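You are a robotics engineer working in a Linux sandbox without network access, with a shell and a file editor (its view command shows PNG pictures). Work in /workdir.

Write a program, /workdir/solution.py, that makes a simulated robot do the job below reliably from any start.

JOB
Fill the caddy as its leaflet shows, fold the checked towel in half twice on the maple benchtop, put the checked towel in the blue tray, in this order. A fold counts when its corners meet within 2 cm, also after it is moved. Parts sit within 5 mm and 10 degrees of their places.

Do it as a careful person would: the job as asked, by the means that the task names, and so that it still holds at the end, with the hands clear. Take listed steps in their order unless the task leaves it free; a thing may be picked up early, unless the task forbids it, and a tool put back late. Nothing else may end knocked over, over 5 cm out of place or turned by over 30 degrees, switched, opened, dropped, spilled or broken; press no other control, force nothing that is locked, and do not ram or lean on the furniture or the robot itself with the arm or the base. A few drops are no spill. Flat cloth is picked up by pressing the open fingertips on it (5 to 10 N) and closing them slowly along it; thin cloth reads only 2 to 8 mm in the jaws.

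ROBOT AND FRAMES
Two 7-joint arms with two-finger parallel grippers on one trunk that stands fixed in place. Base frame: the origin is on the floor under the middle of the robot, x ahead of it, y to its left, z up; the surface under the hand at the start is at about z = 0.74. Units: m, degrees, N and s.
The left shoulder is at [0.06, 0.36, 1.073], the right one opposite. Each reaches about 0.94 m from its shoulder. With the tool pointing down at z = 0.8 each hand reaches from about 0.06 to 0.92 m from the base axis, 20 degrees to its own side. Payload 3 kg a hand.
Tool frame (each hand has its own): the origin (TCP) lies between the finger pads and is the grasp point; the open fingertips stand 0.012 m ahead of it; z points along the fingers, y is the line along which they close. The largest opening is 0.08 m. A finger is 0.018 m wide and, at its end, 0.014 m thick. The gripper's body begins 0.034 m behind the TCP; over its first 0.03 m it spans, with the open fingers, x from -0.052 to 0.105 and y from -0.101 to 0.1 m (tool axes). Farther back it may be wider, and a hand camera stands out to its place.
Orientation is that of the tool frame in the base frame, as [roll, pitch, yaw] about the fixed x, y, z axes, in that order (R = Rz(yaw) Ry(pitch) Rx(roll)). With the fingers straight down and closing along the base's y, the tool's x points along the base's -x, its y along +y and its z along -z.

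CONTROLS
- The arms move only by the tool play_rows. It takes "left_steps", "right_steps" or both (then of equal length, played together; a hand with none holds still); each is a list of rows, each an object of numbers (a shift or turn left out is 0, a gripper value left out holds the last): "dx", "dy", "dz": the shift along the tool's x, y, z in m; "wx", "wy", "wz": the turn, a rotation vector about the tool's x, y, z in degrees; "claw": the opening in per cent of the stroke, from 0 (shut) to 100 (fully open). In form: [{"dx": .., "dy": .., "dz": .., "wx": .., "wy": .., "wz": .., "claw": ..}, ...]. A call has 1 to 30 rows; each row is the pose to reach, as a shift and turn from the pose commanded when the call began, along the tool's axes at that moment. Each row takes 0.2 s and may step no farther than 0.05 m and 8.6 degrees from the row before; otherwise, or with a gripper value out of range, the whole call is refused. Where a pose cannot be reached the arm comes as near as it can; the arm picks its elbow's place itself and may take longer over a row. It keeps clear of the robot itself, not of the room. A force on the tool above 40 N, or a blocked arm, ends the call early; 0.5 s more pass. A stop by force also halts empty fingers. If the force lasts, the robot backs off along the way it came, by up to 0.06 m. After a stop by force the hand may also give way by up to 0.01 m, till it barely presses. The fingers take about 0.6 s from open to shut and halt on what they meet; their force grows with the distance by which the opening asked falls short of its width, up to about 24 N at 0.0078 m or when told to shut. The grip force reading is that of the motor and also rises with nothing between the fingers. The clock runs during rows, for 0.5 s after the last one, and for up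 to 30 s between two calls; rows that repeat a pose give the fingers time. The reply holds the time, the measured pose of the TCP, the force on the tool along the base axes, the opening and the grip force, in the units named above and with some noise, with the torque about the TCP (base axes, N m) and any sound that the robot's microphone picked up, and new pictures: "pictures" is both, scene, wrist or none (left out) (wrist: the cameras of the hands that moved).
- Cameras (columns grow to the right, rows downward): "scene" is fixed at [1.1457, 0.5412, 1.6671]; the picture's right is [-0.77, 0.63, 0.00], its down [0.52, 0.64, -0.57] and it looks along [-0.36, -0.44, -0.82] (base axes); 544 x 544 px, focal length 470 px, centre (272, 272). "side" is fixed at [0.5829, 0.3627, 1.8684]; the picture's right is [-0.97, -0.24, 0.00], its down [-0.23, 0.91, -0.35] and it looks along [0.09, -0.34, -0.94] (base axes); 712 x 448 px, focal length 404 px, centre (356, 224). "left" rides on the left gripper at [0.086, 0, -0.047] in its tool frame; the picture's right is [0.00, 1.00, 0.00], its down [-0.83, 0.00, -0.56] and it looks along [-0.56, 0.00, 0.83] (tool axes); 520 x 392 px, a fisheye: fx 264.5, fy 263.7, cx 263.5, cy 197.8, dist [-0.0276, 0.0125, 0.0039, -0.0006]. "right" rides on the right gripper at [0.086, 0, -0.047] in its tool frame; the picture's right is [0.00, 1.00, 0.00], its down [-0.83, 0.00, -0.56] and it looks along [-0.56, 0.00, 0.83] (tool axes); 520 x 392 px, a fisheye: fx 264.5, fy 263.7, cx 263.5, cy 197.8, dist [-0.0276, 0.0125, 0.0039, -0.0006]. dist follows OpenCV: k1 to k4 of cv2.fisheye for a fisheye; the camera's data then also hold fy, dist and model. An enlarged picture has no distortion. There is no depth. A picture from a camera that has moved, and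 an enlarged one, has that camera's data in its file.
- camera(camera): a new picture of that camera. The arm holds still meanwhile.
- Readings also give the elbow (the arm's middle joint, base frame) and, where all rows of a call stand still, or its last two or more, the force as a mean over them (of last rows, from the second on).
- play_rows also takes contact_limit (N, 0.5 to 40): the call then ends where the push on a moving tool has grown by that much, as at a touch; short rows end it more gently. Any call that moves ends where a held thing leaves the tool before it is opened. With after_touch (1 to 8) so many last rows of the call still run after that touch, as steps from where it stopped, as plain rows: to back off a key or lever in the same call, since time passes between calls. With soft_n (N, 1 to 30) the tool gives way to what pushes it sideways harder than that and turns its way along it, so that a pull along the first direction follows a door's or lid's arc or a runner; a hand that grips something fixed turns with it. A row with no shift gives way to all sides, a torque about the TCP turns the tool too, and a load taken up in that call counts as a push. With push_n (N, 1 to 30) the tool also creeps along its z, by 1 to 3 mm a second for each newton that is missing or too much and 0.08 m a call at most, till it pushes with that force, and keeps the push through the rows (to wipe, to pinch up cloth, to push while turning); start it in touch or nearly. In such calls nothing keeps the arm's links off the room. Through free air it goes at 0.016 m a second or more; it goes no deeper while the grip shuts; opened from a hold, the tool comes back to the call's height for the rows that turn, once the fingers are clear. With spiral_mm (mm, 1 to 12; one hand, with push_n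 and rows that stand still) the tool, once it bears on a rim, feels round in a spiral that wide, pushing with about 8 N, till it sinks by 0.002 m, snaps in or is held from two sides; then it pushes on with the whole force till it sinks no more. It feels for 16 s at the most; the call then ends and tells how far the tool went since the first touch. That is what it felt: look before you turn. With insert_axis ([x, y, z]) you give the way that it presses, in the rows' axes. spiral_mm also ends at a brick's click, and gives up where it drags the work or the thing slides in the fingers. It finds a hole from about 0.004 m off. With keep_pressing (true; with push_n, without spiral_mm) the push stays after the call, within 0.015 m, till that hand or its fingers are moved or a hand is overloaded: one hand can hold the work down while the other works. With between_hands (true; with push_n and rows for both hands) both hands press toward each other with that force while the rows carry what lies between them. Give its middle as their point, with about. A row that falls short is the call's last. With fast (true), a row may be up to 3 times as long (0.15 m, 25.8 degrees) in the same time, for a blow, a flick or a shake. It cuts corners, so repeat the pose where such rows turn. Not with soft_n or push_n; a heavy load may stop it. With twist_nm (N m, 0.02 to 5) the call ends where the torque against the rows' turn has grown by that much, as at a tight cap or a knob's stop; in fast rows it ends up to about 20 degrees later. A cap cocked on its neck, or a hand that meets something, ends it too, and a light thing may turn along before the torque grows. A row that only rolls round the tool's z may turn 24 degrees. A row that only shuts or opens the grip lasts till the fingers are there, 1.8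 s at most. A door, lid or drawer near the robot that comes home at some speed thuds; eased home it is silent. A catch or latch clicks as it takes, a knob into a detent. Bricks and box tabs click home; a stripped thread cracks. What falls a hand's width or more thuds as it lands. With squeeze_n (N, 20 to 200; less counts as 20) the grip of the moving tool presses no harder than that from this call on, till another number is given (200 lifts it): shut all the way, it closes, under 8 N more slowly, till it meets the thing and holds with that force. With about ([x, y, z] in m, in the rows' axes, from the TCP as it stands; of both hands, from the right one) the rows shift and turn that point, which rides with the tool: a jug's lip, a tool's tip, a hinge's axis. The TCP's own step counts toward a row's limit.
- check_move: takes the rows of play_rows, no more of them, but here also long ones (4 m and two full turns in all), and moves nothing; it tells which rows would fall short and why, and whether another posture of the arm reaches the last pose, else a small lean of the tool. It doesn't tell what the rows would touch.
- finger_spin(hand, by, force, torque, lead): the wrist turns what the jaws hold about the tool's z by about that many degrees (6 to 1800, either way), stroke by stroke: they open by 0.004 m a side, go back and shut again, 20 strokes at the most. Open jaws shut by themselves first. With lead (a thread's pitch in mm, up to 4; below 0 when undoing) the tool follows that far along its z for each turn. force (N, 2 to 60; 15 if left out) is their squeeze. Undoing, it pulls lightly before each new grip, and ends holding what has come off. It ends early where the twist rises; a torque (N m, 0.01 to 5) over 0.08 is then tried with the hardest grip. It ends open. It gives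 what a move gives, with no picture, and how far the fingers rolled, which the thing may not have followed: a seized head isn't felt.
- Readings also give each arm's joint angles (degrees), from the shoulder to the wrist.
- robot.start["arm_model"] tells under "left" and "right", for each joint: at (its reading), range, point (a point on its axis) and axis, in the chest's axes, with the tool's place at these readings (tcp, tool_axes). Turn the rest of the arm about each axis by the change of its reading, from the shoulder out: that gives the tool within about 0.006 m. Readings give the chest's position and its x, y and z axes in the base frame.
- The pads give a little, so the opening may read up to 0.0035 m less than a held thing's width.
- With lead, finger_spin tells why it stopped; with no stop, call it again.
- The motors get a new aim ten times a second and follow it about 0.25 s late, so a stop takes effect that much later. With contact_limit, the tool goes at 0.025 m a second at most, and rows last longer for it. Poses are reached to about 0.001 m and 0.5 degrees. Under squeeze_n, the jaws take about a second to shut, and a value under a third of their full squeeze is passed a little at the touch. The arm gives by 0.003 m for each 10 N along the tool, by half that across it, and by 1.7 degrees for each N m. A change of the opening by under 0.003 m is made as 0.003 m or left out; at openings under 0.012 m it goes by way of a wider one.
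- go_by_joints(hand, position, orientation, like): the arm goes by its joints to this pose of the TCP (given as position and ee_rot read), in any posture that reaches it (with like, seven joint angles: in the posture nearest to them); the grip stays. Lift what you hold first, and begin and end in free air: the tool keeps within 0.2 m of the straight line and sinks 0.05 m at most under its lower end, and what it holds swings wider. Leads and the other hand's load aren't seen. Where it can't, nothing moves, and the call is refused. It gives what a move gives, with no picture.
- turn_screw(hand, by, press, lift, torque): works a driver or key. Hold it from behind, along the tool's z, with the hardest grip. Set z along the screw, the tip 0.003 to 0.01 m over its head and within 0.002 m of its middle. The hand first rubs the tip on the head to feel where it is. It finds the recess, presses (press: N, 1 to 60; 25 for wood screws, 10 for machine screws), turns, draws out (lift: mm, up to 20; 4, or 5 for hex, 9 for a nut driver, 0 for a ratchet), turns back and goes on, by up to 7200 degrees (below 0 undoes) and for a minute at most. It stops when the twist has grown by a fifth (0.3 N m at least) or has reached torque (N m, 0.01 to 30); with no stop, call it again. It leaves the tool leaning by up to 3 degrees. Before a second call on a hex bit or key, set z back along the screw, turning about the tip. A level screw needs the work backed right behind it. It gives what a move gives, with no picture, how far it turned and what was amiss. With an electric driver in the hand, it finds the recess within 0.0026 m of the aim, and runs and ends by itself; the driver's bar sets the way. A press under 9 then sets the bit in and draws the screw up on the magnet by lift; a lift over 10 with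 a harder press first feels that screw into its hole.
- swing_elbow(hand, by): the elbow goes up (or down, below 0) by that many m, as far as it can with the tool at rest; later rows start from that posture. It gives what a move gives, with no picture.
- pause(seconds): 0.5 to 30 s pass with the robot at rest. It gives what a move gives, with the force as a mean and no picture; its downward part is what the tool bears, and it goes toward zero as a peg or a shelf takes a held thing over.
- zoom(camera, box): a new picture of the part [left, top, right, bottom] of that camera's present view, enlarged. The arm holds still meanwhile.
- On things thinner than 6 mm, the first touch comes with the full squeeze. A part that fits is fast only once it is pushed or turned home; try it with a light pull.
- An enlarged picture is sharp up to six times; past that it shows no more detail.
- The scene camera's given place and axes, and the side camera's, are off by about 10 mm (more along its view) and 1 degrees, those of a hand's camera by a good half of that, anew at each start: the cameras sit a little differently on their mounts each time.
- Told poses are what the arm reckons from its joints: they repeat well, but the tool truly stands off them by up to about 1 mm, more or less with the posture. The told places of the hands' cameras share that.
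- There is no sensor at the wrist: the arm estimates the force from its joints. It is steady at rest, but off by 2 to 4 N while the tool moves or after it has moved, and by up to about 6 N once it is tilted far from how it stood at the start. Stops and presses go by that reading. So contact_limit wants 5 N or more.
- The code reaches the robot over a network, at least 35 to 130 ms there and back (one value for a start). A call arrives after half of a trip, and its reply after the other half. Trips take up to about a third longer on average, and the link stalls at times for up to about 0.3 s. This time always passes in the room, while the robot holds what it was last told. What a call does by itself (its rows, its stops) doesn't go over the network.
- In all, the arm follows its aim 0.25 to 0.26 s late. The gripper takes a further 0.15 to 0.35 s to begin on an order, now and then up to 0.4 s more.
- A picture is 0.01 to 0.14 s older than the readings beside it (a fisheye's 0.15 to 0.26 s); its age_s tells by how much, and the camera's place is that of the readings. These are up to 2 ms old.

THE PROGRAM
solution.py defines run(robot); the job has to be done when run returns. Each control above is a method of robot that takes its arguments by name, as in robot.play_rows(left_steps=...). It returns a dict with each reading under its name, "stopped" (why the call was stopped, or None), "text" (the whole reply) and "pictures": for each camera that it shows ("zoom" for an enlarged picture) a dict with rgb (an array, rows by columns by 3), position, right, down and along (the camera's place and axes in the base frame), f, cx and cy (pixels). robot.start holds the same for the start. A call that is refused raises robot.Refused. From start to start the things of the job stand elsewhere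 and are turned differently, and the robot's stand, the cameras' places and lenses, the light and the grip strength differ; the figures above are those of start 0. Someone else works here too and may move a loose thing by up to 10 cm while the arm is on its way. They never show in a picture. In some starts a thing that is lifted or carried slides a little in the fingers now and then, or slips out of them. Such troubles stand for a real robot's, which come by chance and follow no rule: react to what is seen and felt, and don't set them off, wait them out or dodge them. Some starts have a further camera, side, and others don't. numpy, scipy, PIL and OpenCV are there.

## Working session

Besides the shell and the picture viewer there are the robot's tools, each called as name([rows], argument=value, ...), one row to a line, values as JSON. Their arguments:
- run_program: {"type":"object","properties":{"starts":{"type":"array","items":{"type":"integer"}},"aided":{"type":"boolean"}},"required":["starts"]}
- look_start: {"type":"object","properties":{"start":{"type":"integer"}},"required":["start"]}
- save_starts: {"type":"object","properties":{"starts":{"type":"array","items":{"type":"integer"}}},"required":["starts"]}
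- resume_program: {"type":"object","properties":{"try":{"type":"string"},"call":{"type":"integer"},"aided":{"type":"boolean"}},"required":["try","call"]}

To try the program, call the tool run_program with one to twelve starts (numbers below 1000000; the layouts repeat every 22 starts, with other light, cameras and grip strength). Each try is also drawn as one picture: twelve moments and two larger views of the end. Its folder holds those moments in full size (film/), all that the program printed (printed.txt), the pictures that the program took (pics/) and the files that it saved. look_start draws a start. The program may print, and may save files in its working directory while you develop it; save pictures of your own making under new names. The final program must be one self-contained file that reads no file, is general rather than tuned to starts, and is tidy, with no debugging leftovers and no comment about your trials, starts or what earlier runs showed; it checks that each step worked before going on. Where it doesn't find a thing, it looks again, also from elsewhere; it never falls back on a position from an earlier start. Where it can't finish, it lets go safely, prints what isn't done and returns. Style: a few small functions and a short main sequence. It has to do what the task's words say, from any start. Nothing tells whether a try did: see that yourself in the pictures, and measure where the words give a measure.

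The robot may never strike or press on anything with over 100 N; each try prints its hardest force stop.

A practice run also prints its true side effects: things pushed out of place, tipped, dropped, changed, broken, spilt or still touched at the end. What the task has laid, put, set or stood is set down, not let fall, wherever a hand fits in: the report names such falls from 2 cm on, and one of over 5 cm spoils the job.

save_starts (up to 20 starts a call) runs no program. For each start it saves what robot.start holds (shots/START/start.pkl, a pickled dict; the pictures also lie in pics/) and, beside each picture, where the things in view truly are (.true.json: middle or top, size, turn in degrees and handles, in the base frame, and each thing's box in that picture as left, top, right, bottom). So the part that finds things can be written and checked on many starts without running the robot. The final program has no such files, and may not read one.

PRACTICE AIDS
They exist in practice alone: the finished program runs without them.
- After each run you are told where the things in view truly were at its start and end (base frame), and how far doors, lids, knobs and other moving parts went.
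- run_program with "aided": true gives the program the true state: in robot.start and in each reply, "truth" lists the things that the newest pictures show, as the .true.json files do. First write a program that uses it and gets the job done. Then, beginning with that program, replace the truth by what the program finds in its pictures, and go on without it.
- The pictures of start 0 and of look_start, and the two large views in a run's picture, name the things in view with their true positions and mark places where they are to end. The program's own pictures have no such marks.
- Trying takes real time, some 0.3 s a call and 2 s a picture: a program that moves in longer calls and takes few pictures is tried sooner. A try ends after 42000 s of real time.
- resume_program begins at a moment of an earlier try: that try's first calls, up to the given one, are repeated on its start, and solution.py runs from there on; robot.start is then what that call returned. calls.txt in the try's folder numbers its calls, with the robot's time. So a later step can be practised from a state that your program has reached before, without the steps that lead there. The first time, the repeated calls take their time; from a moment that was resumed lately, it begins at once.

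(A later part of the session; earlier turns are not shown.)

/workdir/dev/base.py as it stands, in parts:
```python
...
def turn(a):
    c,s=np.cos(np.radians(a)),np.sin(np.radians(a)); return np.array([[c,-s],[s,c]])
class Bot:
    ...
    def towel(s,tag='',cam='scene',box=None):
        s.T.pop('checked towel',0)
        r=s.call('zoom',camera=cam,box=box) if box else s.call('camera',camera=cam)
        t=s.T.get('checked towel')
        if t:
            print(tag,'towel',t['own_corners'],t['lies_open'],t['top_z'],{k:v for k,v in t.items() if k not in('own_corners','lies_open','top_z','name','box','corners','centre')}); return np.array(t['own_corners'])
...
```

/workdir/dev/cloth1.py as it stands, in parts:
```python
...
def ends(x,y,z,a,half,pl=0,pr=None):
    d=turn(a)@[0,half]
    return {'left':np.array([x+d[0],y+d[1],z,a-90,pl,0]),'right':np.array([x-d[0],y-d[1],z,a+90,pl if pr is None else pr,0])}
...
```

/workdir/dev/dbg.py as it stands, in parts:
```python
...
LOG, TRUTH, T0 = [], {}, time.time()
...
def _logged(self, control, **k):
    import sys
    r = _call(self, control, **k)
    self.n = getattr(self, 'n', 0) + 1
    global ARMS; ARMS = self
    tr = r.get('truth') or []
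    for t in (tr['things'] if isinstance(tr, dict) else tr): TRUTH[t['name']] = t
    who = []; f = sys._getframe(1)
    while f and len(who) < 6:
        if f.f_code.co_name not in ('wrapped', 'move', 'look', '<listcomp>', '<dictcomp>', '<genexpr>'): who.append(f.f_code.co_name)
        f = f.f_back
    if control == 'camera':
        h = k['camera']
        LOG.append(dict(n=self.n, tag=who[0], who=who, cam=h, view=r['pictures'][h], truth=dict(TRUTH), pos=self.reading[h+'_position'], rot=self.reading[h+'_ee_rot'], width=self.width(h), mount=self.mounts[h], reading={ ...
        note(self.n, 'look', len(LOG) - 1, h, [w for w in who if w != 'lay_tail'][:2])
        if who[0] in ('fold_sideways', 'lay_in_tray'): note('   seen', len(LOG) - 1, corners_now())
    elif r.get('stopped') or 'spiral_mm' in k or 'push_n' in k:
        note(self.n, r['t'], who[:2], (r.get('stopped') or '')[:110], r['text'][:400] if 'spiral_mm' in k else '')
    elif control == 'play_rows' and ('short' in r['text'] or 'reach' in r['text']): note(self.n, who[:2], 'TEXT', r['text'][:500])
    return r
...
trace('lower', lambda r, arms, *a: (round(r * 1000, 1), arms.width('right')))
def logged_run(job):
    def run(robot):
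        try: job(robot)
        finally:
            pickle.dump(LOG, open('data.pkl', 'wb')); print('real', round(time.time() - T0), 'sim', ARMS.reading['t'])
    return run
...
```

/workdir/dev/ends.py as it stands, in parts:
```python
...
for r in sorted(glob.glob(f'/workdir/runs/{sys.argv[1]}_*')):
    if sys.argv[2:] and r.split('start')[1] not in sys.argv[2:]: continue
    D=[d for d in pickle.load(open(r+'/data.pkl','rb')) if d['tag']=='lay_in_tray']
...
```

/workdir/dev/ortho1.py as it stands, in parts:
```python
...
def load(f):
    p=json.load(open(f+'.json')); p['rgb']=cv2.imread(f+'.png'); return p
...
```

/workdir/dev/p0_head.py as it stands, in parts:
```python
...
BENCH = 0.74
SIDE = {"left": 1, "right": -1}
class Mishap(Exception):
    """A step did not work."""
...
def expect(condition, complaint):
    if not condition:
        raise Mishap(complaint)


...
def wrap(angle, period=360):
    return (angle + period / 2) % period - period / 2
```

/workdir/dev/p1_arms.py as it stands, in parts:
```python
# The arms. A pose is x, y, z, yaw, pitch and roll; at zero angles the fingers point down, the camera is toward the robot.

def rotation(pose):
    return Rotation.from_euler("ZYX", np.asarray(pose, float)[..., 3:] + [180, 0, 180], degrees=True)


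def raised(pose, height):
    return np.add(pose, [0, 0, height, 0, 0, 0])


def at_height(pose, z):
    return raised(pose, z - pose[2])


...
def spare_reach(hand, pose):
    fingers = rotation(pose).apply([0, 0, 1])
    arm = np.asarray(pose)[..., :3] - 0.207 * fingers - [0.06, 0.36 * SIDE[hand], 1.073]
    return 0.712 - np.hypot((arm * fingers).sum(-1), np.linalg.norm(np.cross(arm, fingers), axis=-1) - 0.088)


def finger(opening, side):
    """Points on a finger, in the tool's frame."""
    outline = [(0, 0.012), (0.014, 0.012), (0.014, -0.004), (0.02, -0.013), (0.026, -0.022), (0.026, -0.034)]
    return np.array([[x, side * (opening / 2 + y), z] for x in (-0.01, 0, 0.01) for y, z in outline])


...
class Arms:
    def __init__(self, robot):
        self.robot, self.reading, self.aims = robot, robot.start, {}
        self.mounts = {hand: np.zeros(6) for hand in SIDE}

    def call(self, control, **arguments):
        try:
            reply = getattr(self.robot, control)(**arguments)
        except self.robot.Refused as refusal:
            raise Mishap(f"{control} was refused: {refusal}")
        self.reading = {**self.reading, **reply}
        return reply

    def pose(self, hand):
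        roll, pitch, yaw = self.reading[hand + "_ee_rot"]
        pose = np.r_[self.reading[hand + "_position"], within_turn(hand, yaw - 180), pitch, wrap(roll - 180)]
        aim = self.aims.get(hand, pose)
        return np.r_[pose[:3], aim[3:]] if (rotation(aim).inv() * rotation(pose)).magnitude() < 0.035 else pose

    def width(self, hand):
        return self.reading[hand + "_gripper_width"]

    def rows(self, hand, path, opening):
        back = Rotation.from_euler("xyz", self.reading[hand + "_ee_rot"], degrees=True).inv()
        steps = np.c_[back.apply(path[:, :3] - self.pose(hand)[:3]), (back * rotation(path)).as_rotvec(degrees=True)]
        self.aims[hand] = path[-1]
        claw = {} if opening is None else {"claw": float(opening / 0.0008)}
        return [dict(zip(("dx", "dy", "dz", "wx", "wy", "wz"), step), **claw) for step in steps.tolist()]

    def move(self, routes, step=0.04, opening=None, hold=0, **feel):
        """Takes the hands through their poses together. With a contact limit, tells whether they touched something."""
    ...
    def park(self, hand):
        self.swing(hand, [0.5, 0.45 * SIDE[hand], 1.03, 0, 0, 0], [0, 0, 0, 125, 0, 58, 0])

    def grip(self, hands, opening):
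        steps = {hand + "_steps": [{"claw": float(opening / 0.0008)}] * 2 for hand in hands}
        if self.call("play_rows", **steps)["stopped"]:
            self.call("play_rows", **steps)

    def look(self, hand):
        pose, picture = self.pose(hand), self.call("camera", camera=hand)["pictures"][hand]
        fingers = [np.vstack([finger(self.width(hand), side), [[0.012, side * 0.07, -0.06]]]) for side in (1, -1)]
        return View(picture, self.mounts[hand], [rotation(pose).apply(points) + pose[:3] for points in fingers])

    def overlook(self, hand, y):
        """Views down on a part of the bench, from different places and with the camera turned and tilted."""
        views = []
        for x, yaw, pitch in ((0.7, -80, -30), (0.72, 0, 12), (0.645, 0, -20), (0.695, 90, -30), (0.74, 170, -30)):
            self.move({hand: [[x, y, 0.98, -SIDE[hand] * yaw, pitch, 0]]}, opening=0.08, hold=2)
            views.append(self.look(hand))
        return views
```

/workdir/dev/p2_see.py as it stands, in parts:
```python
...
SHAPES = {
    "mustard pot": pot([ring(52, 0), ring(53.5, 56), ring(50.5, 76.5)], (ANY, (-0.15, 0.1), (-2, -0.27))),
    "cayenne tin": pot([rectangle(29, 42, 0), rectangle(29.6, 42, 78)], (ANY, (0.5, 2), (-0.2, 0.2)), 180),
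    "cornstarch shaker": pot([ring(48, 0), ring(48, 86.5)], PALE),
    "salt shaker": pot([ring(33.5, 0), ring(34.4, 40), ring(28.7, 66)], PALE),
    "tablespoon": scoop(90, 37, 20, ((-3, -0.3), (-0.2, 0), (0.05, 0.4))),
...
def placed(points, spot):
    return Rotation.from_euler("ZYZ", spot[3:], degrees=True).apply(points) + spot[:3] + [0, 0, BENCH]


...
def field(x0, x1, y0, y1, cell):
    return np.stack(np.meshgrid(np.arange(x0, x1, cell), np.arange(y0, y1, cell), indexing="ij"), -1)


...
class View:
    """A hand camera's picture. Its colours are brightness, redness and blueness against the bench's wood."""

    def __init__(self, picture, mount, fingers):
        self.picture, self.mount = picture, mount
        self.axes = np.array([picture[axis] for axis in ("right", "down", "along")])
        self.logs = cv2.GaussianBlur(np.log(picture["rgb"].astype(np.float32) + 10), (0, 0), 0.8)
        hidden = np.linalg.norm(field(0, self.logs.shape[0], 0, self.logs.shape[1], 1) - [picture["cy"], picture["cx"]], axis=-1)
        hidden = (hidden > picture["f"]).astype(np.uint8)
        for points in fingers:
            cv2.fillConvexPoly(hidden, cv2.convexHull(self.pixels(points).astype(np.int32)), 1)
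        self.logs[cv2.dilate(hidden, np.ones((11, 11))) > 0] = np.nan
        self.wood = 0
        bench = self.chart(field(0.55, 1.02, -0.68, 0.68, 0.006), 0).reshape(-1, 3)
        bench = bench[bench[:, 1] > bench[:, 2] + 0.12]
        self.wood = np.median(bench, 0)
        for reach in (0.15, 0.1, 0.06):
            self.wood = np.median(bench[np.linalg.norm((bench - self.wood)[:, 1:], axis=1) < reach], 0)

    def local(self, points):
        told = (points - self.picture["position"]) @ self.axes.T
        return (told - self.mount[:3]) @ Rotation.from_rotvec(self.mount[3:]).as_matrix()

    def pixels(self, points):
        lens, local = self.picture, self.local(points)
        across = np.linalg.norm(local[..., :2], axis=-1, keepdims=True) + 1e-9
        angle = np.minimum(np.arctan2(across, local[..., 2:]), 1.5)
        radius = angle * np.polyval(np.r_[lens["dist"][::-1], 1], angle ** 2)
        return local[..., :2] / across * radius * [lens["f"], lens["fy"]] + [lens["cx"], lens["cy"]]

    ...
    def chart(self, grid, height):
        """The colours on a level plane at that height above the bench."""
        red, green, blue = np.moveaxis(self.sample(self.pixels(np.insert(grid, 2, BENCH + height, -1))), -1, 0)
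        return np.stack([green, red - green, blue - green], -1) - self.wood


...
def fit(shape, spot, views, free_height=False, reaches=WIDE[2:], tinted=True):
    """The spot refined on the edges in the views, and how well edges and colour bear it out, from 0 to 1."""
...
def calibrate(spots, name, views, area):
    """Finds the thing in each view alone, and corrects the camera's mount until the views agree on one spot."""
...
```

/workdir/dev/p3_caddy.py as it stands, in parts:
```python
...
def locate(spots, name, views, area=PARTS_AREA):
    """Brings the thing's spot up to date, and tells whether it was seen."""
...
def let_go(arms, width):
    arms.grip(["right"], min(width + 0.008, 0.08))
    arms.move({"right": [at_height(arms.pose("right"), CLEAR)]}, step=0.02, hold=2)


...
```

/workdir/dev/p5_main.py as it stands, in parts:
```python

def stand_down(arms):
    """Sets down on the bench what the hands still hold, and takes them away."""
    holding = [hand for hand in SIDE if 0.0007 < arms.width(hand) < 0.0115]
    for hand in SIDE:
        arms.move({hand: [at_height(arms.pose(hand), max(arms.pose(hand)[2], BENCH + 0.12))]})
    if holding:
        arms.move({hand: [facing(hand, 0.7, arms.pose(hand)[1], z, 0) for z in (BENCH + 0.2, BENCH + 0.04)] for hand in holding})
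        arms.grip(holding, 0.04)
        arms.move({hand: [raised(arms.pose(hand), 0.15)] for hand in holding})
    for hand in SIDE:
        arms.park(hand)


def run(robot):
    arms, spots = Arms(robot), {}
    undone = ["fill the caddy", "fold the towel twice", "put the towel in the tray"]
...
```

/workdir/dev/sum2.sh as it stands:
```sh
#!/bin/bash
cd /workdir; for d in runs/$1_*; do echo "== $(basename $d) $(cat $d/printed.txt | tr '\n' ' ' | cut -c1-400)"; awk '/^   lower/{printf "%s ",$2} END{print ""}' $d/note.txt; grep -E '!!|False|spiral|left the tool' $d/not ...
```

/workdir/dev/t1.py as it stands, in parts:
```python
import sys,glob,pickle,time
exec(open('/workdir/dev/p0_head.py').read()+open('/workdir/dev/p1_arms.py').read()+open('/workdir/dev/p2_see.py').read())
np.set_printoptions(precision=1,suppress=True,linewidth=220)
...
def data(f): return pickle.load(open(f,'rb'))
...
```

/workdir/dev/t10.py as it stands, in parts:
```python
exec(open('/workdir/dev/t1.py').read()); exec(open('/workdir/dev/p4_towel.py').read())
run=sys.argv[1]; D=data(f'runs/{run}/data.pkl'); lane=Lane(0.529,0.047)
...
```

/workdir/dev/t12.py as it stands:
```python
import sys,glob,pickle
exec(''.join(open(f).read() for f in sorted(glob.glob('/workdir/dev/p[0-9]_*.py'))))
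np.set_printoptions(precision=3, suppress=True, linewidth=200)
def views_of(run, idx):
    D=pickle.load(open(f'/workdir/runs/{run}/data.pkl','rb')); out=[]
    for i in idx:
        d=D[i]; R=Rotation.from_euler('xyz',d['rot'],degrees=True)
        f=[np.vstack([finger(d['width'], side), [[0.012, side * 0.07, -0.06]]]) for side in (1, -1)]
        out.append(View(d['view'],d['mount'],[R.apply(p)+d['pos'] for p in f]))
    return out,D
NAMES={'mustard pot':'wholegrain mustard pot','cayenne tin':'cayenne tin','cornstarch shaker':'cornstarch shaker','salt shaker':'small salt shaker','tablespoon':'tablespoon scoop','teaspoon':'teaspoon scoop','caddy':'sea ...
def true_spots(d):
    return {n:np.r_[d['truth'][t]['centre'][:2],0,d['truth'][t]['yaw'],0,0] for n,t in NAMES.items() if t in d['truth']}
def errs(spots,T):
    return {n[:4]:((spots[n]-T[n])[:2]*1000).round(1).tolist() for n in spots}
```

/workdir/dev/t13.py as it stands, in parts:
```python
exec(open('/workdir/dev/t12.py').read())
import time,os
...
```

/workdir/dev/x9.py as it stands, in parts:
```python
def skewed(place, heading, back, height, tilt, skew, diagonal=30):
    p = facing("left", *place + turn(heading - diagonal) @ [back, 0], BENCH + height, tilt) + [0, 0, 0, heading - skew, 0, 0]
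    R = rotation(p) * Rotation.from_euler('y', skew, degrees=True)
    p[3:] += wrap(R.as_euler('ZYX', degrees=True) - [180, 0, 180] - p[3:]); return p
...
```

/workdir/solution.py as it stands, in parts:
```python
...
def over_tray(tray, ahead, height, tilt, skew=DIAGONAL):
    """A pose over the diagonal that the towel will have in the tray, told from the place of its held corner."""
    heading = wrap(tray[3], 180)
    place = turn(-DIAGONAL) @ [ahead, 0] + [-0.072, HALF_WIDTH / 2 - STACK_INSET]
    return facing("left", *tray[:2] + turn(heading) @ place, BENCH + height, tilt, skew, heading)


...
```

```bash
cd /workdir; dev/sum2.sh 084 | cut -c1-200; python - <<'EOF'
import re
s=open('/workdir/dev/ends.py').read()
s=s.replace("    if sys.argv[2:] and","    if not glob.glob(r+'/data.pkl'): continue\n    if sys.argv[2:] and")
open('/workdir/dev/ends.py','w').write(s)
EOF
python dev/ends.py 084
```

```text
== 084_start1111 real 973 sim 506.0 
1.0 5.9 0.2 4.8 0.0 4.9 -0.4 4.2 -0.1 6.9 0.4 5.8 
tail looks: 7
fold_forward 61 call 191 402.7  [7, 10, 313, 316, 320, 309] top 0.757 [[507, -105, 741], [512, -101, 741], [507, 215, 741], [508, 208, 741]]
fold_sideways 67 call 217 464.5  [8, 8, 15, 9, 12, 9] top 0.763 [[494, 214, 741], [500, 208, 741], [506, 215, 741], [508, 208, 741]]
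lay_in_tray 72 call 236 503.4  [7, 7, 13, 9, 11, 6] top 0.765 [[666, 449, 747], [672, 445, 747], [677, 452, 746], [678, 445, 745]]
== 084_start1112 real 913 sim 477.2 
0.4 8.5 0.4 4.9 0.3 5.5 0.1 7.6 -0.1 7.1 -0.4 6.8 
tail looks: 5
fold_forward 57 call 183 380.8  [10, 8, 314, 316, 322, 308] top 0.757 [[505, -106, 741], [513, -100, 741], [510, 216, 742], [511, 208, 741]]
fold_sideways 63 call 209 440.7  [10, 8, 14, 8, 11, 4] top 0.765 [[498, 215, 741], [506, 209, 741], [509, 216, 741], [510, 208, 741]]
lay_in_tray 68 call 228 474.7  [7, 8, 9, 5, 8, 4] top 0.768 [[698, 472, 750], [704, 468, 748], [705, 473, 747], [703, 466, 745]]
== 084_start1113 real 923 sim 481.7 
0.1 5.5 0.4 5.5 -0.3 4.7 0.7 5.9 -0.5 6.3 0.2 6.9 
tail looks: 5
fold_forward 57 call 184 383.9  [9, 8, 314, 315, 321, 308] top 0.757 [[503, -111, 741], [509, -105, 741], [505, 210, 741], [507, 203, 741]]
fold_sideways 63 call 210 444.7  [6, 9, 15, 8, 11, 9] top 0.766 [[493, 208, 741], [498, 204, 741], [504, 210, 741], [506, 202, 741]]
lay_in_tray 68 call 229 478.9  [6, 7, 12, 7, 9, 7] top 0.769 [[632, 507, 749], [636, 503, 748], [641, 507, 746], [641, 500, 745]]
== 084_start1114 real 885 sim 465.9 
-0.9 4.2 0.9 5.7 0.3 5.6 -0.1 8.5 0.1 5.2 -0.4 6.1 
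tail looks: 5
fold_forward 57 call 183 371.7  [8, 7, 314, 315, 321, 308] top 0.757 [[506, -105, 741], [512, -99, 741], [508, 216, 741], [510, 209, 741]]
fold_sideways 63 call 209 430.6  [9, 7, 15, 9, 13, 8] top 0.765 [[495, 214, 741], [501, 208, 741], [507, 215, 741], [509, 209, 741]]
lay_in_tray 68 call 228 463.4  [7, 6, 12, 8, 12, 6] top 0.768 [[645, 488, 750], [649, 482, 749], [656, 486, 747], [654, 481, 745]]
== 084_start1115 real 957 sim 483.6 
0.4 5.4 0.0 5.4 -0.4 4.7 -0.1 5.0 -0.3 7.4 -0.1 6.4 
tail looks: 7
fold_forward 61 call 190 387.7  [8, 8, 314, 313, 320, 307] top 0.757 [[510, -114, 741], [513, -107, 741], [504, 206, 741], [509, 200, 741]]
fold_sideways 67 call 216 447.5  [6, 8, 19, 11, 15, 14] top 0.767 [[492, 205, 741], [497, 202, 741], [507, 208, 741], [511, 201, 741]]
lay_in_tray 72 call 235 480.9  [5, 8, 18, 9, 12, 13] top 0.776 [[734, 442, 747], [738, 439, 746], [746, 442, 747], [751, 436, 745]]
== 084_start1116 real 853 sim 465.3 
-0.2 5.1 0.0 4.6 0.3 20.8 5.5 0.7 5.7 -0.3 6.5 0.3 6.4 
tail looks: 3
fold_forward 53 call 177 365.8  [8, 8, 314, 314, 320, 308] top 0.757 [[505, -105, 741], [510, -99, 741], [506, 215, 741], [508, 209, 741]]
fold_sideways 59 call 203 427.5  [7, 6, 13, 12, 12, 10] top 0.766 [[495, 212, 741], [499, 206, 741], [506, 216, 741], [508, 210, 741]]
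lay_in_tray 64 call 222 462.1  [7, 5, 12, 9, 10, 8] top 0.768 [[733, 514, 749], [735, 507, 748], [743, 512, 747], [742, 507, 745]]
== 084_start1117 Looking again: something has slipped out of the jaws. real 928 sim 516.5 
-0.2 4.9 -0.2 4.4 0.1 5.2 0.2 0.1 9.5 -0.5 6.2 0.0 6.8 
66 145.3 ['carry', 'move_part'] stopped in row 5 (right hand): the held thing left the tool; the commanded pose is now the measured one 
tail looks: 5
fold_forward 64 call 204 417.4  [8, 12, 313, 316, 322, 307] top 0.757 [[505, -104, 741], [511, -98, 741], [508, 218, 741], [508, 209, 741]]
fold_sideways 70 call 230 478.7  [8, 12, 17, 10, 12, 11] top 0.764 [[496, 218, 741], [502, 212, 741], [508, 219, 741], [509, 210, 741]]
lay_in_tray 75 call 249 513.2  [8, 8, 12, 9, 12, 5] top 0.768 [[783, 559, 749], [786, 552, 748], [794, 555, 746], [789, 549, 745]]
== 084_start1118 Looking again: something has slipped out of the jaws. real 976 sim 537.9 
0.1 0.5 5.0 0.2 5.0 -0.1 4.8 0.0 5.3 0.8 7.0 -0.3 6.6 
20 65.9 ['carry', 'move_part'] stopped in row 5 (right hand): the held thing left the tool; the commanded pose is now the measured one 
tail looks: 7
fold_forward 68 call 211 435.6  [9, 10, 314, 316, 323, 307] top 0.757 [[504, -93, 741], [508, -86, 741], [509, 230, 741], [509, 221, 741]]
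fold_sideways 74 call 237 496.7  [10, 11, 15, 13, 14, 8] top 0.765 [[495, 228, 741], [500, 220, 741], [509, 230, 741], [507, 220, 741]]
lay_in_tray 79 call 256 535.2  [8, 9, 13, 13, 15, 6] top 0.769 [[700, 466, 748], [706, 461, 747], [714, 471, 746], [712, 462, 745]]
== 084_start1119 real 888 sim 471.5 
0.2 4.8 -0.5 4.5 0.8 5.2 -0.8 5.6 0.1 6.4 1.3 6.0 
tail looks: 4
fold_forward 55 call 181 372.1  [7, 9, 313, 316, 322, 307] top 0.758 [[507, -112, 741], [509, -106, 741], [509, 210, 741], [510, 201, 741]]
fold_sideways 61 call 207 433.7  [9, 9, 17, 9, 12, 10] top 0.759 [[496, 210, 741], [501, 203, 741], [508, 209, 741], [509, 200, 741]]
lay_in_tray 66 call 226 468.3  [8, 6, 14, 8, 11, 7] top 0.766 [[675, 511, 750], [675, 503, 748], [683, 504, 746], [680, 499, 745]]
== 084_start1120 real 946 sim 483.1 
-0.4 4.9 0.3 5.1 0.2 5.2 -0.1 4.9 0.0 7.4 0.6 6.5 
tail looks: 8
fold_forward 63 call 191 387.9  [11, 11, 315, 316, 322, 309] top 0.756 [[504, -108, 741], [513, -102, 741], [510, 214, 741], [510, 207, 741]]
fold_sideways 69 call 217 447.5  [9, 9, 17, 9, 15, 9] top 0.759 [[494, 213, 741], [502, 209, 741], [509, 214, 741], [509, 206, 741]]
lay_in_tray 74 call 236 480.2  [9, 8, 15, 8, 14, 7] top 0.764 [[756, 502, 747], [761, 495, 747], [769, 497, 746], [765, 490, 745]]
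== 084_start1121 Stopped: the towel was not seen. Not done: fold the towel twice, put the towel in the tray. real 412 sim 301.4 
-0.2 4.9 0.3 4.2 0.1 4.5 0.2 5.0 -0.1 4.9 0.4 5.4 
   !! outermost the towel was not seen
   !! spread the towel was not seen
tail looks: 0
```

View /workdir/view/m.png

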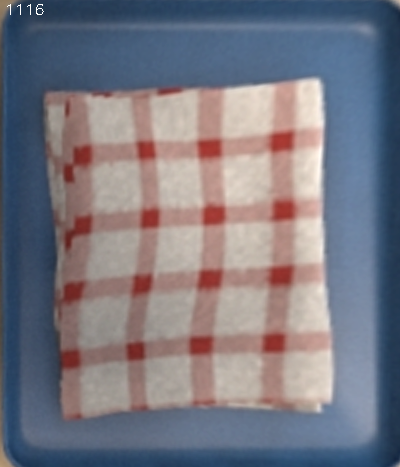

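```bash
cd /workdir; grep -hE "^   lay_in_tray" runs/07[15]_*/note.txt | sed 's/.*top/top/' | cut -c1-10 | tr '\n' ' '; cat > dev/p4_towel.py <<'EOF'
# The towel. Before each fold its near hem hangs a little over the bench's edge, so that the jaws can take its faces.

CHECK, HALF_WIDTH, DIAGONAL = 0.0392, 0.157, 30
MARGINS = {"free": 0.035, "other": 0.023}  # from each short hem to the first red stripe
OUT_OF_SQUARE = (-0.005, 0.005)  # the offset of the open corners at which the corners of the crease meet as well
OVERHANG, JAWS_OUT, INSET, STACK_INSET = 0.021, 0.015, 0.016, 0.025
CLOTH, LOOSE = 0.0007, 0.012  # the least width of jaws that hold cloth, and one at which it slides between them
TRAY_AREA, TOWEL_VIEW = (0.5, 1.05, 0.1, 0.7), [0.62, 0.08, 1.02, 0, -8, 0]
ELBOW_OUT = [-40, 60, 58, 140, -145, 65, 35]
Lane = namedtuple("Lane", "edge middle")


def find_tray(arms, spots):
    for y in (0.39, 0.3, 0.48):
        views = arms.overlook("left", y)
        calibrate(spots, "tray", views, TRAY_AREA)
        if fit(SHAPES["tray"], spots["tray"], views).quality > 0.5:
            return arms.park("left")
    raise Mishap("the tray was not seen")


def free_lane(arms, spots):
    """The bench's front edge, and the middle of a lane between the caddy and the tray that both hands reach across."""
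    arms.move({"right": [TOWEL_VIEW]}, hold=2)
    grid = field(0.45, 0.65, -0.2, 0.3, 0.001)
    wood = (np.abs(arms.look("right").chart(grid, 0)[..., 2]) < 0.09).mean(1)
    right, left = (placed(np.vstack(SHAPES[name].lines), spots[name])[:, 1] for name in ("caddy", "tray"))
    middle = max((right.max() + left.min()) / 2, min(left.min() - HALF_WIDTH - 0.025, 0.055))
    return Lane(grid[np.argmax(wood > wood.max() / 2), 0, 0], np.clip(middle, 0.01, 0.07))


def see_towel(arms, hand, lane, height):
    """The points of the bench that the towel covers, and the redness of each. The hand rises until it sees them."""
    grid = field(lane.edge + 0.005, 1.05, -0.3, 0.65, 0.001)
    for _ in range(3):
        redness, blueness = np.moveaxis(arms.look(hand).chart(grid, height), -1, 0)[1:]
        checks = (redness > 0.3) & (np.abs(blueness - 0.2) < 0.15)
        if checks.sum() > 150:
            alike = np.abs(blueness - np.median(blueness[checks]) - 0.015) < 0.09
            cloth = cv2.morphologyEx(alike.astype(np.uint8), cv2.MORPH_OPEN, np.ones((5, 5)))
            patches = cv2.connectedComponents(cloth * cv2.dilate(cloth * (redness > 0.05), np.ones((75, 75))))[1]
            chosen = patches == np.bincount(patches[checks], cloth[checks]).argmax()
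            return grid[chosen], redness[chosen]
        arms.move({hand: [raised(arms.pose(hand), 0.03)]}, hold=2)
    raise Mishap("the towel was not seen")


def outermost(points, direction):
    return points[np.argmax(points @ turn(direction)[:, 0])]


def front_corner(arms, hand, lane, hem, overhang=OVERHANG, height=0.002):
    """Where a drooping corner would lie if it were flat, told by a stripe that is followed from the towel's middle."""
    points, redness = see_towel(arms, hand, lane, height)
    near = points[:, 0] < lane.edge + 0.005 + 2 * CHECK
    x, out, redness = points[near, 0], SIDE[hand] * points[near, 1], redness[near]
    rows = np.unique(x)
    expect(len(rows) > 70, "the towel does not reach the bench's edge")
    border = np.polyfit(rows, [out[x == row].max() - 0.003 for row in rows], 1)
    waves, end = (redness - redness.mean()) * np.exp(2j * np.pi * x / CHECK), lane.edge - overhang
    for inset in np.arange(3, -0.5, -0.5):
        strip = np.abs((np.polyval(border, x) - out) / CHECK - inset - 0.5) < 0.5
        if strip.sum() > 2000:
            end += wrap(np.angle(waves[strip].sum()) * CHECK / (2 * np.pi) - MARGINS[hem] - end, CHECK)
    return np.array([end, SIDE[hand] * np.polyval(border, end)])


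def bearing(vector):
    return np.degrees(np.arctan2(vector[1], vector[0]))


def pinching(hand, place, yaw, roll=0):
    """The most upright pose in which the hand reaches that place on the bench."""
    poses = np.array([[*place, BENCH + 0.013, yaw, pitch, roll] for pitch in sorted(range(-40, 41, 2), key=abs)])
    return poses[np.argmax(np.minimum(spare_reach(hand, poses), 0.003))]


def facing(hand, x, y, height, tilt, skew=0, heading=0):
    """A pose for holding a hem: camera outward, fingers a little splayed, tilted about a line that may be skewed."""
    yaw = heading - SIDE[hand] * (90 + skew)
    turned = rotation([0, 0, 0, yaw, 0, -SIDE[hand] * tilt]) * Rotation.from_euler("y", 9 + skew, degrees=True)
    return np.r_[x, y, BENCH + height, wrap(turned.as_euler("ZYX", degrees=True) - [180 + yaw, 0, 180]) + [yaw, 0, 0]]


def level(x, y, height, spin=0):
    """A pose of the right hand with its fingers pointing ahead."""
    return np.array([x, y, BENCH + height, 90, spin, 90])


def draw(arms, routes, step=0.02, hold=0):
    """Moves hands that hold the towel."""
    arms.move(routes, step=step, hold=hold)
    expect(all(arms.width(hand) > CLOTH for hand in routes), "the towel has slipped out")


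def glide(arms, poses, **options):
    """Moves jaws that lie loosely round the cloth. It may come off a pad then."""
    try:
        arms.move({hand: [pose] for hand, pose in poses.items()}, **options)
    except Slip:
        glide(arms, poses, **options)


def draw_hem(arms, origins, stations, **options):
    """Moves both hands through stations of forward shift, height and tilt."""
    draw(arms, {hand: [facing(hand, x + ahead, y, height, tilt) for ahead, height, tilt in stations]
                for hand, (x, y) in origins.items()}, **options)


def pinch(arms, hand, pose, opening, slide):
    """Presses the open fingertips on the cloth and shuts them slowly along it. Tells whether they hold it."""
    arms.move({hand: [raised(pose, 0.012)]}, step=0.03, opening=opening)
    arms.move({hand: [raised(pose, -0.008)]}, step=0.004, contact_limit=5)
    shares = np.clip(np.arange(-2, 14) / 10, 0, 1).tolist()
    rows = [{"claw": claw(opening * (1 - shut)), "dy": -slide * shut} for shut in shares]
    arms.call("play_rows", push_n=7, **{hand + "_steps": rows})
    glide(arms, {hand: raised(arms.pose(hand), 0.006)}, opening=0, hold=2)
    return arms.width(hand) > CLOTH


def pinch_corner(arms, hand, lane, viewpoint, direction, grip, opening, slide=0, height=0.002):
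    """Pinches the corner that points in the direction, at the pose which grip gives for it and the towel's points."""
    for _ in range(4):
        arms.move({hand: [at_height(arms.pose(hand), viewpoint[2]), viewpoint]}, opening=opening, hold=2)
        points = see_towel(arms, hand, lane, height)[0]
        rough = outermost(points, direction)
        arms.move({hand: [raised(grip(rough, points), 0.08)]}, hold=2)
        corner = outermost(see_towel(arms, hand, lane, height)[0], direction)
        if np.linalg.norm(corner - rough) < 0.015 and pinch(arms, hand, grip(corner, points), opening, slide):
            return corner
    raise Mishap("the towel could not be pinched")


def drag(arms, lane, origins, lengths, hem, overhang):
    """Drags the towel on by the hands' lengths. Gives its tail's corners, and by how much each overhangs too far."""
    draw_hem(arms, {hand: np.add(origins[hand], [length, 0]) for hand, length in zip(SIDE, lengths)},
             [(-0.057, 0.11, 10), (0, 0.075, 20), (0, 0.075, 20), (-0.067, 0.13, 10), (-0.142, 0.16, 0)], hold=2)
    tail = {hand: front_corner(arms, hand, lane, hem, overhang) for hand in SIDE}
    return tail, np.array([lane.edge - OVERHANG - tail[hand][0] for hand in SIDE])


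def lay_tail(arms, lane, origins, hem):
    """Hangs the towel before the bench and drags it on until its tail overhangs just enough. Gives those corners."""
    first = np.array([0.307, 0.309])
    for gain in (1, 0.8, 0.6, 0.6):
        draw_hem(arms, origins, [(-0.04, 0.39, 0), (-0.04, 0.19, 0), (0.09, 0.16, 0)], step=0.03)
        tail, excess = drag(arms, lane, origins, first, hem, OVERHANG + 0.005)
        lengths, first = first, first + 0.6 * np.minimum(excess, 0.008)
        for _ in range(4):
            if excess.min() > -0.009 and excess.max() > 0.002:
                lengths = lengths + gain * (excess - 0.3 * excess[::-1]) - 0.002
                tail, excess = drag(arms, lane, origins, lengths, hem, OVERHANG)
        flat = tail["left"][1] - tail["right"][1] > 2 * HALF_WIDTH - 0.012
        if flat and excess.min() > -0.009 and excess.max() < 0.006:
            return tail
    raise Mishap("the towel does not lie straight")


def spread(arms, lane):
    """Lifts the towel by its side edges, close to its free hem, and drags it flat over the bench's edge."""
    from_side, from_hem, opening = 0.013, 0.052, 0.05

    def near_grip(corner, points):
        heading = bearing(outermost(points, 72) - corner)
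        return pinching("right", corner + turn(heading) @ [from_side, -from_hem], heading)

    def far_grip(corner, points):
        heading = bearing(corner - arms.pose("right")[:2]) - 7
        return pinching("left", corner + turn(heading) @ [-from_side, -from_hem], heading - 180)

    pinch_corner(arms, "right", lane, TOWEL_VIEW, 135, near_grip, opening)
    aside = [lane.edge + 0.068, 0.147, BENCH + 0.04, 3, 8, -30]
    draw(arms, {"right": [raised(arms.pose("right"), 0.015), aside]}, step=0.015)
    pinch_corner(arms, "left", lane, [0.8, 0.24, 0.98, -160, -20, 0], 65, far_grip, opening)
    half = HALF_WIDTH - from_side - 0.004
    swing = [(0.155, 0.11, 0.16, -60), (0.13, 0.07, 0.31, -30), (0.07, lane.middle, 0.4, 0)]
    draw(arms, {hand: [raised(arms.pose(hand), 0.035)] + [
        [*turn(angle) @ [0, side * half] + [lane.edge + ahead, y], BENCH + height, angle - 90 * side, 0, 0]
        for ahead, y, height, angle in swing] for hand, side in SIDE.items()})
    origin = lane.edge - from_hem - opening / 2 + 0.016
    lay_tail(arms, lane, {hand: [origin, lane.middle + side * half] for hand, side in SIDE.items()}, "other")
    places = {hand: arms.pose(hand)[:2] for hand in SIDE}
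    draw_hem(arms, places, [(0.075, 0.13, 10), (0.13, 0.075, 20), (0.14, 0.04, 20)])
    arms.grip(SIDE, 0.04)
    arms.move({hand: [raised(arms.pose(hand), 0.06)] for hand in SIDE}, step=0.012)
    arms.move({hand: [facing(hand, lane.edge + 0.07, places[hand][1], 0.18, 0)] for hand in SIDE})


def see_corner(arms, hand, lane, y, hem, height=0.002):
    arms.swing(hand, facing(hand, lane.edge - 0.05, y, 0.11, 50), ELBOW_OUT)
    return front_corner(arms, hand, lane, hem, height=height)


def enclose_hem(arms, lane, places, stroke=0):
    """Brings loose jaws to the faces of the overhanging hem. A stroke out toward the corners uncurls their tips."""
    def go(ahead, out, height, tilt, **options):
        glide(arms, {hand: facing(hand, lane.edge - JAWS_OUT + ahead, y + SIDE[hand] * out, height, tilt)
                     for hand, y in places.items()}, **options)

    go(-0.045, -stroke, 0.008, 82, opening=0.075)
    go(0, -stroke, 0.002, 86, step=0.01)
    arms.grip(places, LOOSE)
    go(0, stroke / 4, 0.005, 82, step=0.008)
    go(0, 0, 0.003, 80, step=0.008)


def fold_forward(arms, lane):
    """The first fold: the near corners are lifted, and come down on the far ones. Gives the lower layer's corners."""
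    held = {hand: see_corner(arms, hand, lane, lane.middle + side * 0.14, "other") for hand, side in SIDE.items()}
    leads = {hand: lane.edge - JAWS_OUT - held[hand][0] for hand in SIDE}
    expect(min(leads.values()) > -0.005, "the towel does not hang far enough over the edge")
    places = {hand: held[hand][1] - side * INSET for hand, side in SIDE.items()}
    enclose_hem(arms, lane, places, 0.03)
    arms.grip(SIDE, 0)
    origins = {hand: [lane.edge - leads[hand], places[hand]] for hand in SIDE}
    draw_hem(arms, origins, [(0, 0.06, 60), (0.02, 0.21, 20)], step=0.03)
    tail = lay_tail(arms, lane, origins, "free")
    shift = np.mean([tail[hand][1] - held[hand][1] for hand in SIDE]) + 0.006
    goals = {hand: [tail[hand][0] + leads[hand] + 0.007 - 0.0035 * SIDE[hand], places[hand] + shift] for hand in SIDE}
    draw_hem(arms, goals, [(0.105, 0.15, 25), (0.045, 0.1, 50)], step=0.015)
    draw_hem(arms, goals, [(0.012, 0.055, 65), (0, 0.025, 72)], step=0.009)
    arms.grip(SIDE, LOOSE)
    glide(arms, {hand: arms.pose(hand) + [-0.04, 0, 0.005, 0, 0, 0] for hand in SIDE}, step=0.008)
    return tail


def turn_over(start, end):
    """A hand's way over a fold. It ends with a low pull that draws the upper layer taut."""
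    share = np.linspace(0, 1, 25)[1:]
    landing = end - [0, 0.022, 0, 0, 0, 0]
    radius = (landing[1] - start[1]) / 2
    way = start + np.outer(share, landing - start)
    way[:, 1] = start[1] + radius * (1 - np.cos(np.pi * share))
    way[:, 2] += 0.9 * radius * np.sin(np.pi * share)
    return [*way, *np.linspace(landing, end, 5)[1:]]


def fold_sideways(arms, lane, under):
    """The second fold: the right corners are turned over onto the left ones, while the left hand leads the crease."""
    def crease_grip(corner, points):
        return raised(pinching("left", corner + [-0.012, 0.002], -180, 5), 0.003)

    upper = {hand: see_corner(arms, hand, lane, under[hand][1] - SIDE[hand] * INSET, "other", 0.005) for hand in SIDE}
    expect(all(np.linalg.norm(upper[hand] - under[hand]) < 0.018 for hand in SIDE), "the first fold is askew")
    left, right = ((upper[hand] + under[hand]) / 2 for hand in SIDE)
    goal = left + OUT_OF_SQUARE
    start = level(lane.edge - JAWS_OUT, right[1] + INSET, 0.004)
    end = level(start[0] + goal[0] - right[0], goal[1] - INSET, 0.024, -180)
    arms.move({"right": [start + [-0.045, 0, 0.006, 0, 0, 0]]}, opening=0.06)
    arms.move({"right": [start]}, step=0.01)
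    arms.grip(["right"], 0)
    viewpoint = [lane.edge + 0.14, start[1] + 0.05, 0.93, -180, 0, 0]
    middle = pinch_corner(arms, "left", lane, viewpoint, -45, crease_grip, 0.04, 0.02, 0.008)[1] + HALF_WIDTH
    crease = arms.pose("left")
    across = np.array([crease[0] + end[0] - start[0], 2 * middle - crease[1], BENCH + 0.033, -180, 0, -10])
    draw(arms, {"right": turn_over(raised(start, 0.004), end), "left": turn_over(crease, across)}, step=0.04)
    leave_fold(arms, lane, across, end)
    top = see_corner(arms, "left", lane, left[1] - STACK_INSET, "free", 0.009)
    expect(np.linalg.norm(top - goal) < 0.022, "the second fold is askew")
    return top


def leave_fold(arms, lane, left, right):
    """Slips the hands, which are at these poses, off the second fold."""
    arms.grip(["left"], 0.04)
    arms.move({"left": [left + [0, 0.01, 0.004, 0, 0, 20], left + [0, 0.055, 0.008, 0, 0, 20],
                        [lane.edge + 0.09, right[1] + 0.04, 0.92, -180, 0, 0]]}, step=0.015)
    arms.grip(["right"], LOOSE)
    glide(arms, {"right": right - [0.04, 0, 0, 0, 0, 0]}, step=0.008)
    arms.move({"right": [level(lane.edge - 0.07, 0.1, 0.11, -150), level(0.48, -0.25, 0.21)]})
    arms.park("right")


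def take_stack(arms, lane, y):
    """Lifts all four layers by their corner, along their diagonal, so that they hang flat.

    The corner is first bent up in loose jaws, as it will be when it is let go, so that the layers end flush."""
    lift = [facing("left", *turn(-DIAGONAL) @ [ahead, 0] + [lane.edge, y], height, tilt, DIAGONAL)
            for ahead, height, tilt in ((0.02, 0.07, 25), (0.08, 0.17, 20), (0.15, 0.28, 10))]
    for thickness in (0.0038, 0.0038, 0.002):
        enclose_hem(arms, lane, {"left": y})
        glide(arms, {"left": facing("left", lane.edge - 0.012, y + 0.002, 0.011, 55, DIAGONAL)})
        glide(arms, {"left": facing("left", lane.edge - 0.007, y + 0.001, 0.018, 30, DIAGONAL)})
        arms.grip(["left"], 0)
        if arms.width("left") > thickness:
            return draw(arms, {"left": lift})
        arms.grip(["left"], 0.02)
        glide(arms, {"left": facing("left", lane.edge - 0.05, y, 0.03, 55)}, step=0.015)
    raise Mishap("the folded towel could not be gripped")


def over_tray(tray, ahead, height, tilt, skew=DIAGONAL):
    """A pose over the diagonal that the towel will have in the tray, told from the place of its held corner."""
    heading = wrap(tray[3], 180)
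    place = turn(-DIAGONAL) @ [ahead, 0] + [-0.066, HALF_WIDTH / 2 - STACK_INSET - 0.004]
    return facing("left", *tray[:2] + turn(heading) @ place, height, tilt, skew, heading)


def tray_stays(arms, spots):
    """Looks at the tray again, and tells whether it is where it was."""
    before = spots["tray"]
    return locate(spots, "tray", [arms.look("left")], TRAY_AREA) and np.hypot(*(spots["tray"] - before)[:2]) < 0.015


def lay_in_tray(arms, lane, spots):
    """Lays the hanging towel down in the tray, its lowest corner first."""
    stations = [(0.165, 0.25, 35), (0.165, 0.2, 35), (0.1, 0.14, 25), (0.035, 0.07, 25, 15), (0, 0.028, 25, 0)]
    for attempt in range(5):
        draw(arms, {"left": [over_tray(spots["tray"], 0.11, 0.27 + 0.015 * attempt, 22)]}, step=0.03, hold=3)
        if tray_stays(arms, spots):
            way = [over_tray(spots["tray"], *station) for station in stations]
            draw(arms, {"left": way[:-1]}, step=0.013, hold=1)
            if tray_stays(arms, spots):
                break
            draw(arms, {"left": way[::-1][2:]})
    else:
        raise Mishap("the tray was not seen")
    draw(arms, {"left": way[-1:]}, step=0.013)
    arms.grip(["left"], 0.03)
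    away = [over_tray(spots["tray"], *station) for station in ((-0.02, 0.06, 25, 0), (0.03, 0.24, 5, 0))]
    arms.move({"left": away}, step=0.012, hold=2)
    cloth = (see_towel(arms, "left", lane, 0.012)[0] - spots["tray"][:2]) @ turn(spots["tray"][3])
    expect((np.abs(cloth) < [0.137, 0.117]).all(1).mean() > 0.95, "the towel does not lie within the tray")
EOF
python - <<'EOF'
p='/workdir/dev/p4_towel.py'; s=open(p).read()
# keep the tray place as it was tried (reach at far trays is tight)
s=s.replace("[-0.066, HALF_WIDTH / 2 - STACK_INSET - 0.004]","[-0.072, HALF_WIDTH / 2 - STACK_INSET]")
open(p,'w').write(s)
p='/workdir/dev/p1_arms.py'; s=open(p).read()
s=s.replace("# The arms. A pose is x, y, z, yaw, pitch and roll; at zero angles the fingers point down, the camera is toward the robot.","# The arms. A pose is x, y, z, yaw, pitch, roll; at zero angles the fingers point down, the camera toward the robot.")
s=s.replace('''def finger(opening, side):''','''def claw(opening):
    return min(float(opening) / 0.0008, 100.0)


def finger(opening, side):''')
s=s.replace('''        self.robot, self.reading, self.aims = robot, robot.start, {}
''','''        self.robot, self.reading, self.aims, self.woods = robot, robot.start, {}, {}
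''')
s=s.replace('''        claw = {} if opening is None else {"claw": float(opening / 0.0008)}
        return [dict(zip(("dx", "dy", "dz", "wx", "wy", "wz"), step), **claw) for step in steps.tolist()]''','''        jaws = {} if opening is None else {"claw": claw(opening)}
        return [dict(zip(("dx", "dy", "dz", "wx", "wy", "wz"), step), **jaws) for step in steps.tolist()]''')
s=s.replace('[{"claw": float(opening / 0.0008)}] * 2','[{"claw": claw(opening)}] * 2')
s=s.replace('''        return View(picture, self.mounts[hand], [rotation(pose).apply(points) + pose[:3] for points in fingers])
''','''        fingers = [rotation(pose).apply(points) + pose[:3] for points in fingers]
        view = View(picture, self.mounts[hand], fingers, self.woods.get(hand))
        self.woods.setdefault(hand, view.wood)
        return view
''')
s=s.replace('''        for x, yaw, pitch in ((0.7, -80, -30), (0.72, 0, 12), (0.645, 0, -20), (0.695, 90, -30), (0.74, 170, -30)):''','''        for x, yaw, pitch in ((0.7, -80, -30), (0.72, 0, 12), (0.645, 0, -20), (0.695, 90, -30), (0.74, 170, -30)):''')
open(p,'w').write(s)
p='/workdir/dev/p2_see.py'; s=open(p).read()
old=s[s.index("    def __init__(self, picture, mount, fingers):"):s.index("    def local(self, points):")]
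new='''    def __init__(self, picture, mount, fingers, usual_wood=None):
        self.picture, self.mount, self.wood = picture, mount, 0
        self.axes = np.array([picture[axis] for axis in ("right", "down", "along")])
        self.logs = cv2.GaussianBlur(np.log(picture["rgb"].astype(np.float32) + 10), (0, 0), 0.8)
        rows, columns = np.indices(self.logs.shape[:2])
        hidden = (np.hypot(columns - picture["cx"], rows - picture["cy"]) > picture["f"]).astype(np.uint8)
        for points in fingers:
            cv2.fillConvexPoly(hidden, cv2.convexHull(self.pixels(points).astype(np.int32)), 1)
        self.logs[cv2.dilate(hidden, np.ones((11, 11))) > 0] = np.nan
        bench = self.chart(field(0.55, 1.02, -0.68, 0.68, 0.006), 0).reshape(-1, 3)
        bench = bench[bench[:, 1] > bench[:, 2] + 0.12]
        self.wood = np.median(bench, 0) if usual_wood is None else usual_wood
        for reach in (0.1, 0.06):
            self.wood = np.median(bench[np.linalg.norm((bench - self.wood)[:, 1:], axis=1) < reach], 0)

'''
s=s.replace(old,new)
open(p,'w').write(s)
p='/workdir/dev/p3_caddy.py'; s=open(p).read()
s=s.replace('arms.grip(["right"], min(width + 0.008, 0.08))','arms.grip(["right"], width + 0.008)')
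open(p,'w').write(s)
p='/workdir/dev/p5_main.py'; s=open(p).read()
old=s[s.index("def stand_down"):s.index("def run(")]
new='''def stand_down(arms):
    """Lays on the bench any cloth that the hands still hold, and takes them away."""
    holding = [hand for hand in SIDE if CLOTH < arms.width(hand) < 0.0115]
    for hand in SIDE:
        arms.move({hand: [at_height(arms.pose(hand), max(arms.pose(hand)[2], BENCH + 0.12))]})
        if hand not in holding:
            arms.park(hand)
    if holding:
        ways = {hand: [facing(hand, 0.7, arms.pose(hand)[1], height, 0) for height in (0.2, 0.04)] for hand in holding}
        arms.move(ways)
        arms.grip(holding, 0.04)
        stand_down(arms)


'''
s=s.replace(old,new)
open(p,'w').write(s)
p='/workdir/dev/dbg.py'; s=open(p).read()
s=s.replace("('wrapped', 'move', 'look',","('wrapped', 'move', 'look', 'see_towel', 'front_corner',")
s=s.replace("            pickle.dump(LOG, open('data.pkl', 'wb'));","            pickle.dump([{**d, 'view': {**d['view'], 'rgb': Png(d['view']['rgb'])}} for d in LOG], open('data.pkl', 'wb'));")
s=s.replace("def logged_run(job):","class Png:\n    def __init__(s, rgb): s.b = cv2.imencode('.png', np.ascontiguousarray(rgb, dtype=np.uint8))[1]\n    def __reduce__(s): return eval, (\"__import__('cv2').imdecode(b, 1)\", {'b': s.b})\ndef logged_run(job):")
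open(p,'w').write(s)
EOF
cat > dev/t21.py <<'EOF'
# wood colour in every logged view against the camera's first
exec(open('/workdir/dev/t12.py').read().replace("''.join","'\\n'.join"))
import os
for r in sorted(glob.glob('/workdir/runs/0[78]*/data.pkl')):
    r=r.split('/')[3]
    if r[:3] not in ('071','075','080','084'): continue
    D=pickle.load(open(f'/workdir/runs/{r}/data.pkl','rb')); first={}; dev=[]
    for i,d in enumerate(D):
        if d['cam']=='scene': continue
        R=Rotation.from_euler('xyz',d['rot'],degrees=True)
        f=[np.vstack([finger(d['width'], side), [[0.012, side * 0.07, -0.06]]]) for side in (1, -1)]
        v=View(d['view'],d['mount'],[R.apply(p)+d['pos'] for p in f],first.get(d['cam'])); first.setdefault(d['cam'],v.wood)
        dev.append((round(float(np.nan_to_num(np.linalg.norm((v.wood-first[d['cam']])[1:]),nan=9)),3),i,d['tag']))
    print(r,first['right'][1:],first['left'][1:],sorted(dev)[-2:])
EOF
sed -i "s/exec(''.join(/exec('\\\\n'.join(/" dev/t12.py; python dev/t21.py
```

```text
top 0.767  top 0.769  top 0.765  top 0.765  top 0.766  top 0.779  top 0.78 [ top 0.766  top 0.767  top 0.763  top 0.767  top 0.766  071_start114 [ 0.183 -0.253] [ 0.176 -0.249] [(0.023, 13, 'confirm'), (0.024, 4, 'confirm')]
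071_start138 [ 0.173 -0.249] [ 0.193 -0.236] [(0.023, 29, 'overlook'), (0.028, 10, 'confirm')]
071_start139 [ 0.154 -0.244] [ 0.114 -0.237] [(0.046, 14, 'confirm'), (0.05, 21, 'confirm')]
071_start147 [ 0.171 -0.241] [ 0.16 -0.24] [(0.034, 21, 'confirm'), (0.04, 10, 'confirm')]
071_start149 [ 0.174 -0.228] [ 0.172 -0.208] [(0.023, 14, 'confirm'), (0.026, 61, 'tray_stays')]
071_start151 [ 0.105 -0.189] [ 0.142 -0.178] [(0.019, 10, 'confirm'), (0.024, 5, 'confirm')]
075_start114 [ 0.183 -0.253] [ 0.176 -0.249] [(0.026, 4, 'confirm'), (0.026, 13, 'confirm')]
075_start151 [ 0.105 -0.188] [ 0.142 -0.178] [(0.024, 48, 'see_corner'), (0.04, 61, 'tray_stays')]
075_start220 [ 0.087 -0.162] [ 0.108 -0.2  ] [(0.013, 44, 'drag'), (0.013, 56, 'see_corner')]
075_start221 [ 0.136 -0.151] [ 0.159 -0.177] [(0.026, 43, 'drag'), (0.027, 21, 'confirm')]
075_start225 [ 0.133 -0.199] [ 0.094 -0.196] [(0.031, 46, 'see_corner'), (0.033, 25, 'confirm')]
075_start230 [ 0.096 -0.167] [ 0.095 -0.155] [(0.015, 43, 'drag'), (0.017, 38, 'pinch_corner')]
080_start1101 [ 0.099 -0.2  ] [ 0.12  -0.215] [(0.027, 14, 'confirm'), (0.046, 21, 'confirm')]
080_start1103 [ 0.132 -0.212] [ 0.163 -0.234] [(0.028, 13, 'confirm'), (0.047, 21, 'confirm')]
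080_start1104 [ 0.123 -0.195] [ 0.152 -0.219] [(0.024, 18, 'confirm'), (0.03, 21, 'confirm')]
080_start1105 [ 0.165 -0.217] [ 0.199 -0.236] [(0.03, 13, 'confirm'), (0.046, 21, 'confirm')]
080_start1106 [ 0.082 -0.182] [ 0.142 -0.213] [(0.035, 10, 'confirm'), (0.052, 21, 'confirm')]
080_start1107 [ 0.112 -0.151] [ 0.115 -0.157] [(0.025, 7, 'confirm'), (0.044, 21, 'confirm')]
080_start1108 [ 0.173 -0.251] [ 0.141 -0.26 ] [(0.029, 13, 'confirm'), (0.032, 21, 'confirm')]
080_start1109 [ 0.152 -0.234] [ 0.135 -0.231] [(0.016, 59, 'pinch_corner'), (0.034, 63, 'tray_stays')]
084_start1116 [ 0.146 -0.225] [ 0.156 -0.23 ] [(0.028, 15, 'confirm'), (0.038, 22, 'confirm')]
084_start1121 [ 0.197 -0.253] [ 0.184 -0.277] [(0.021, 21, 'confirm'), (0.035, 22, 'confirm')]
```

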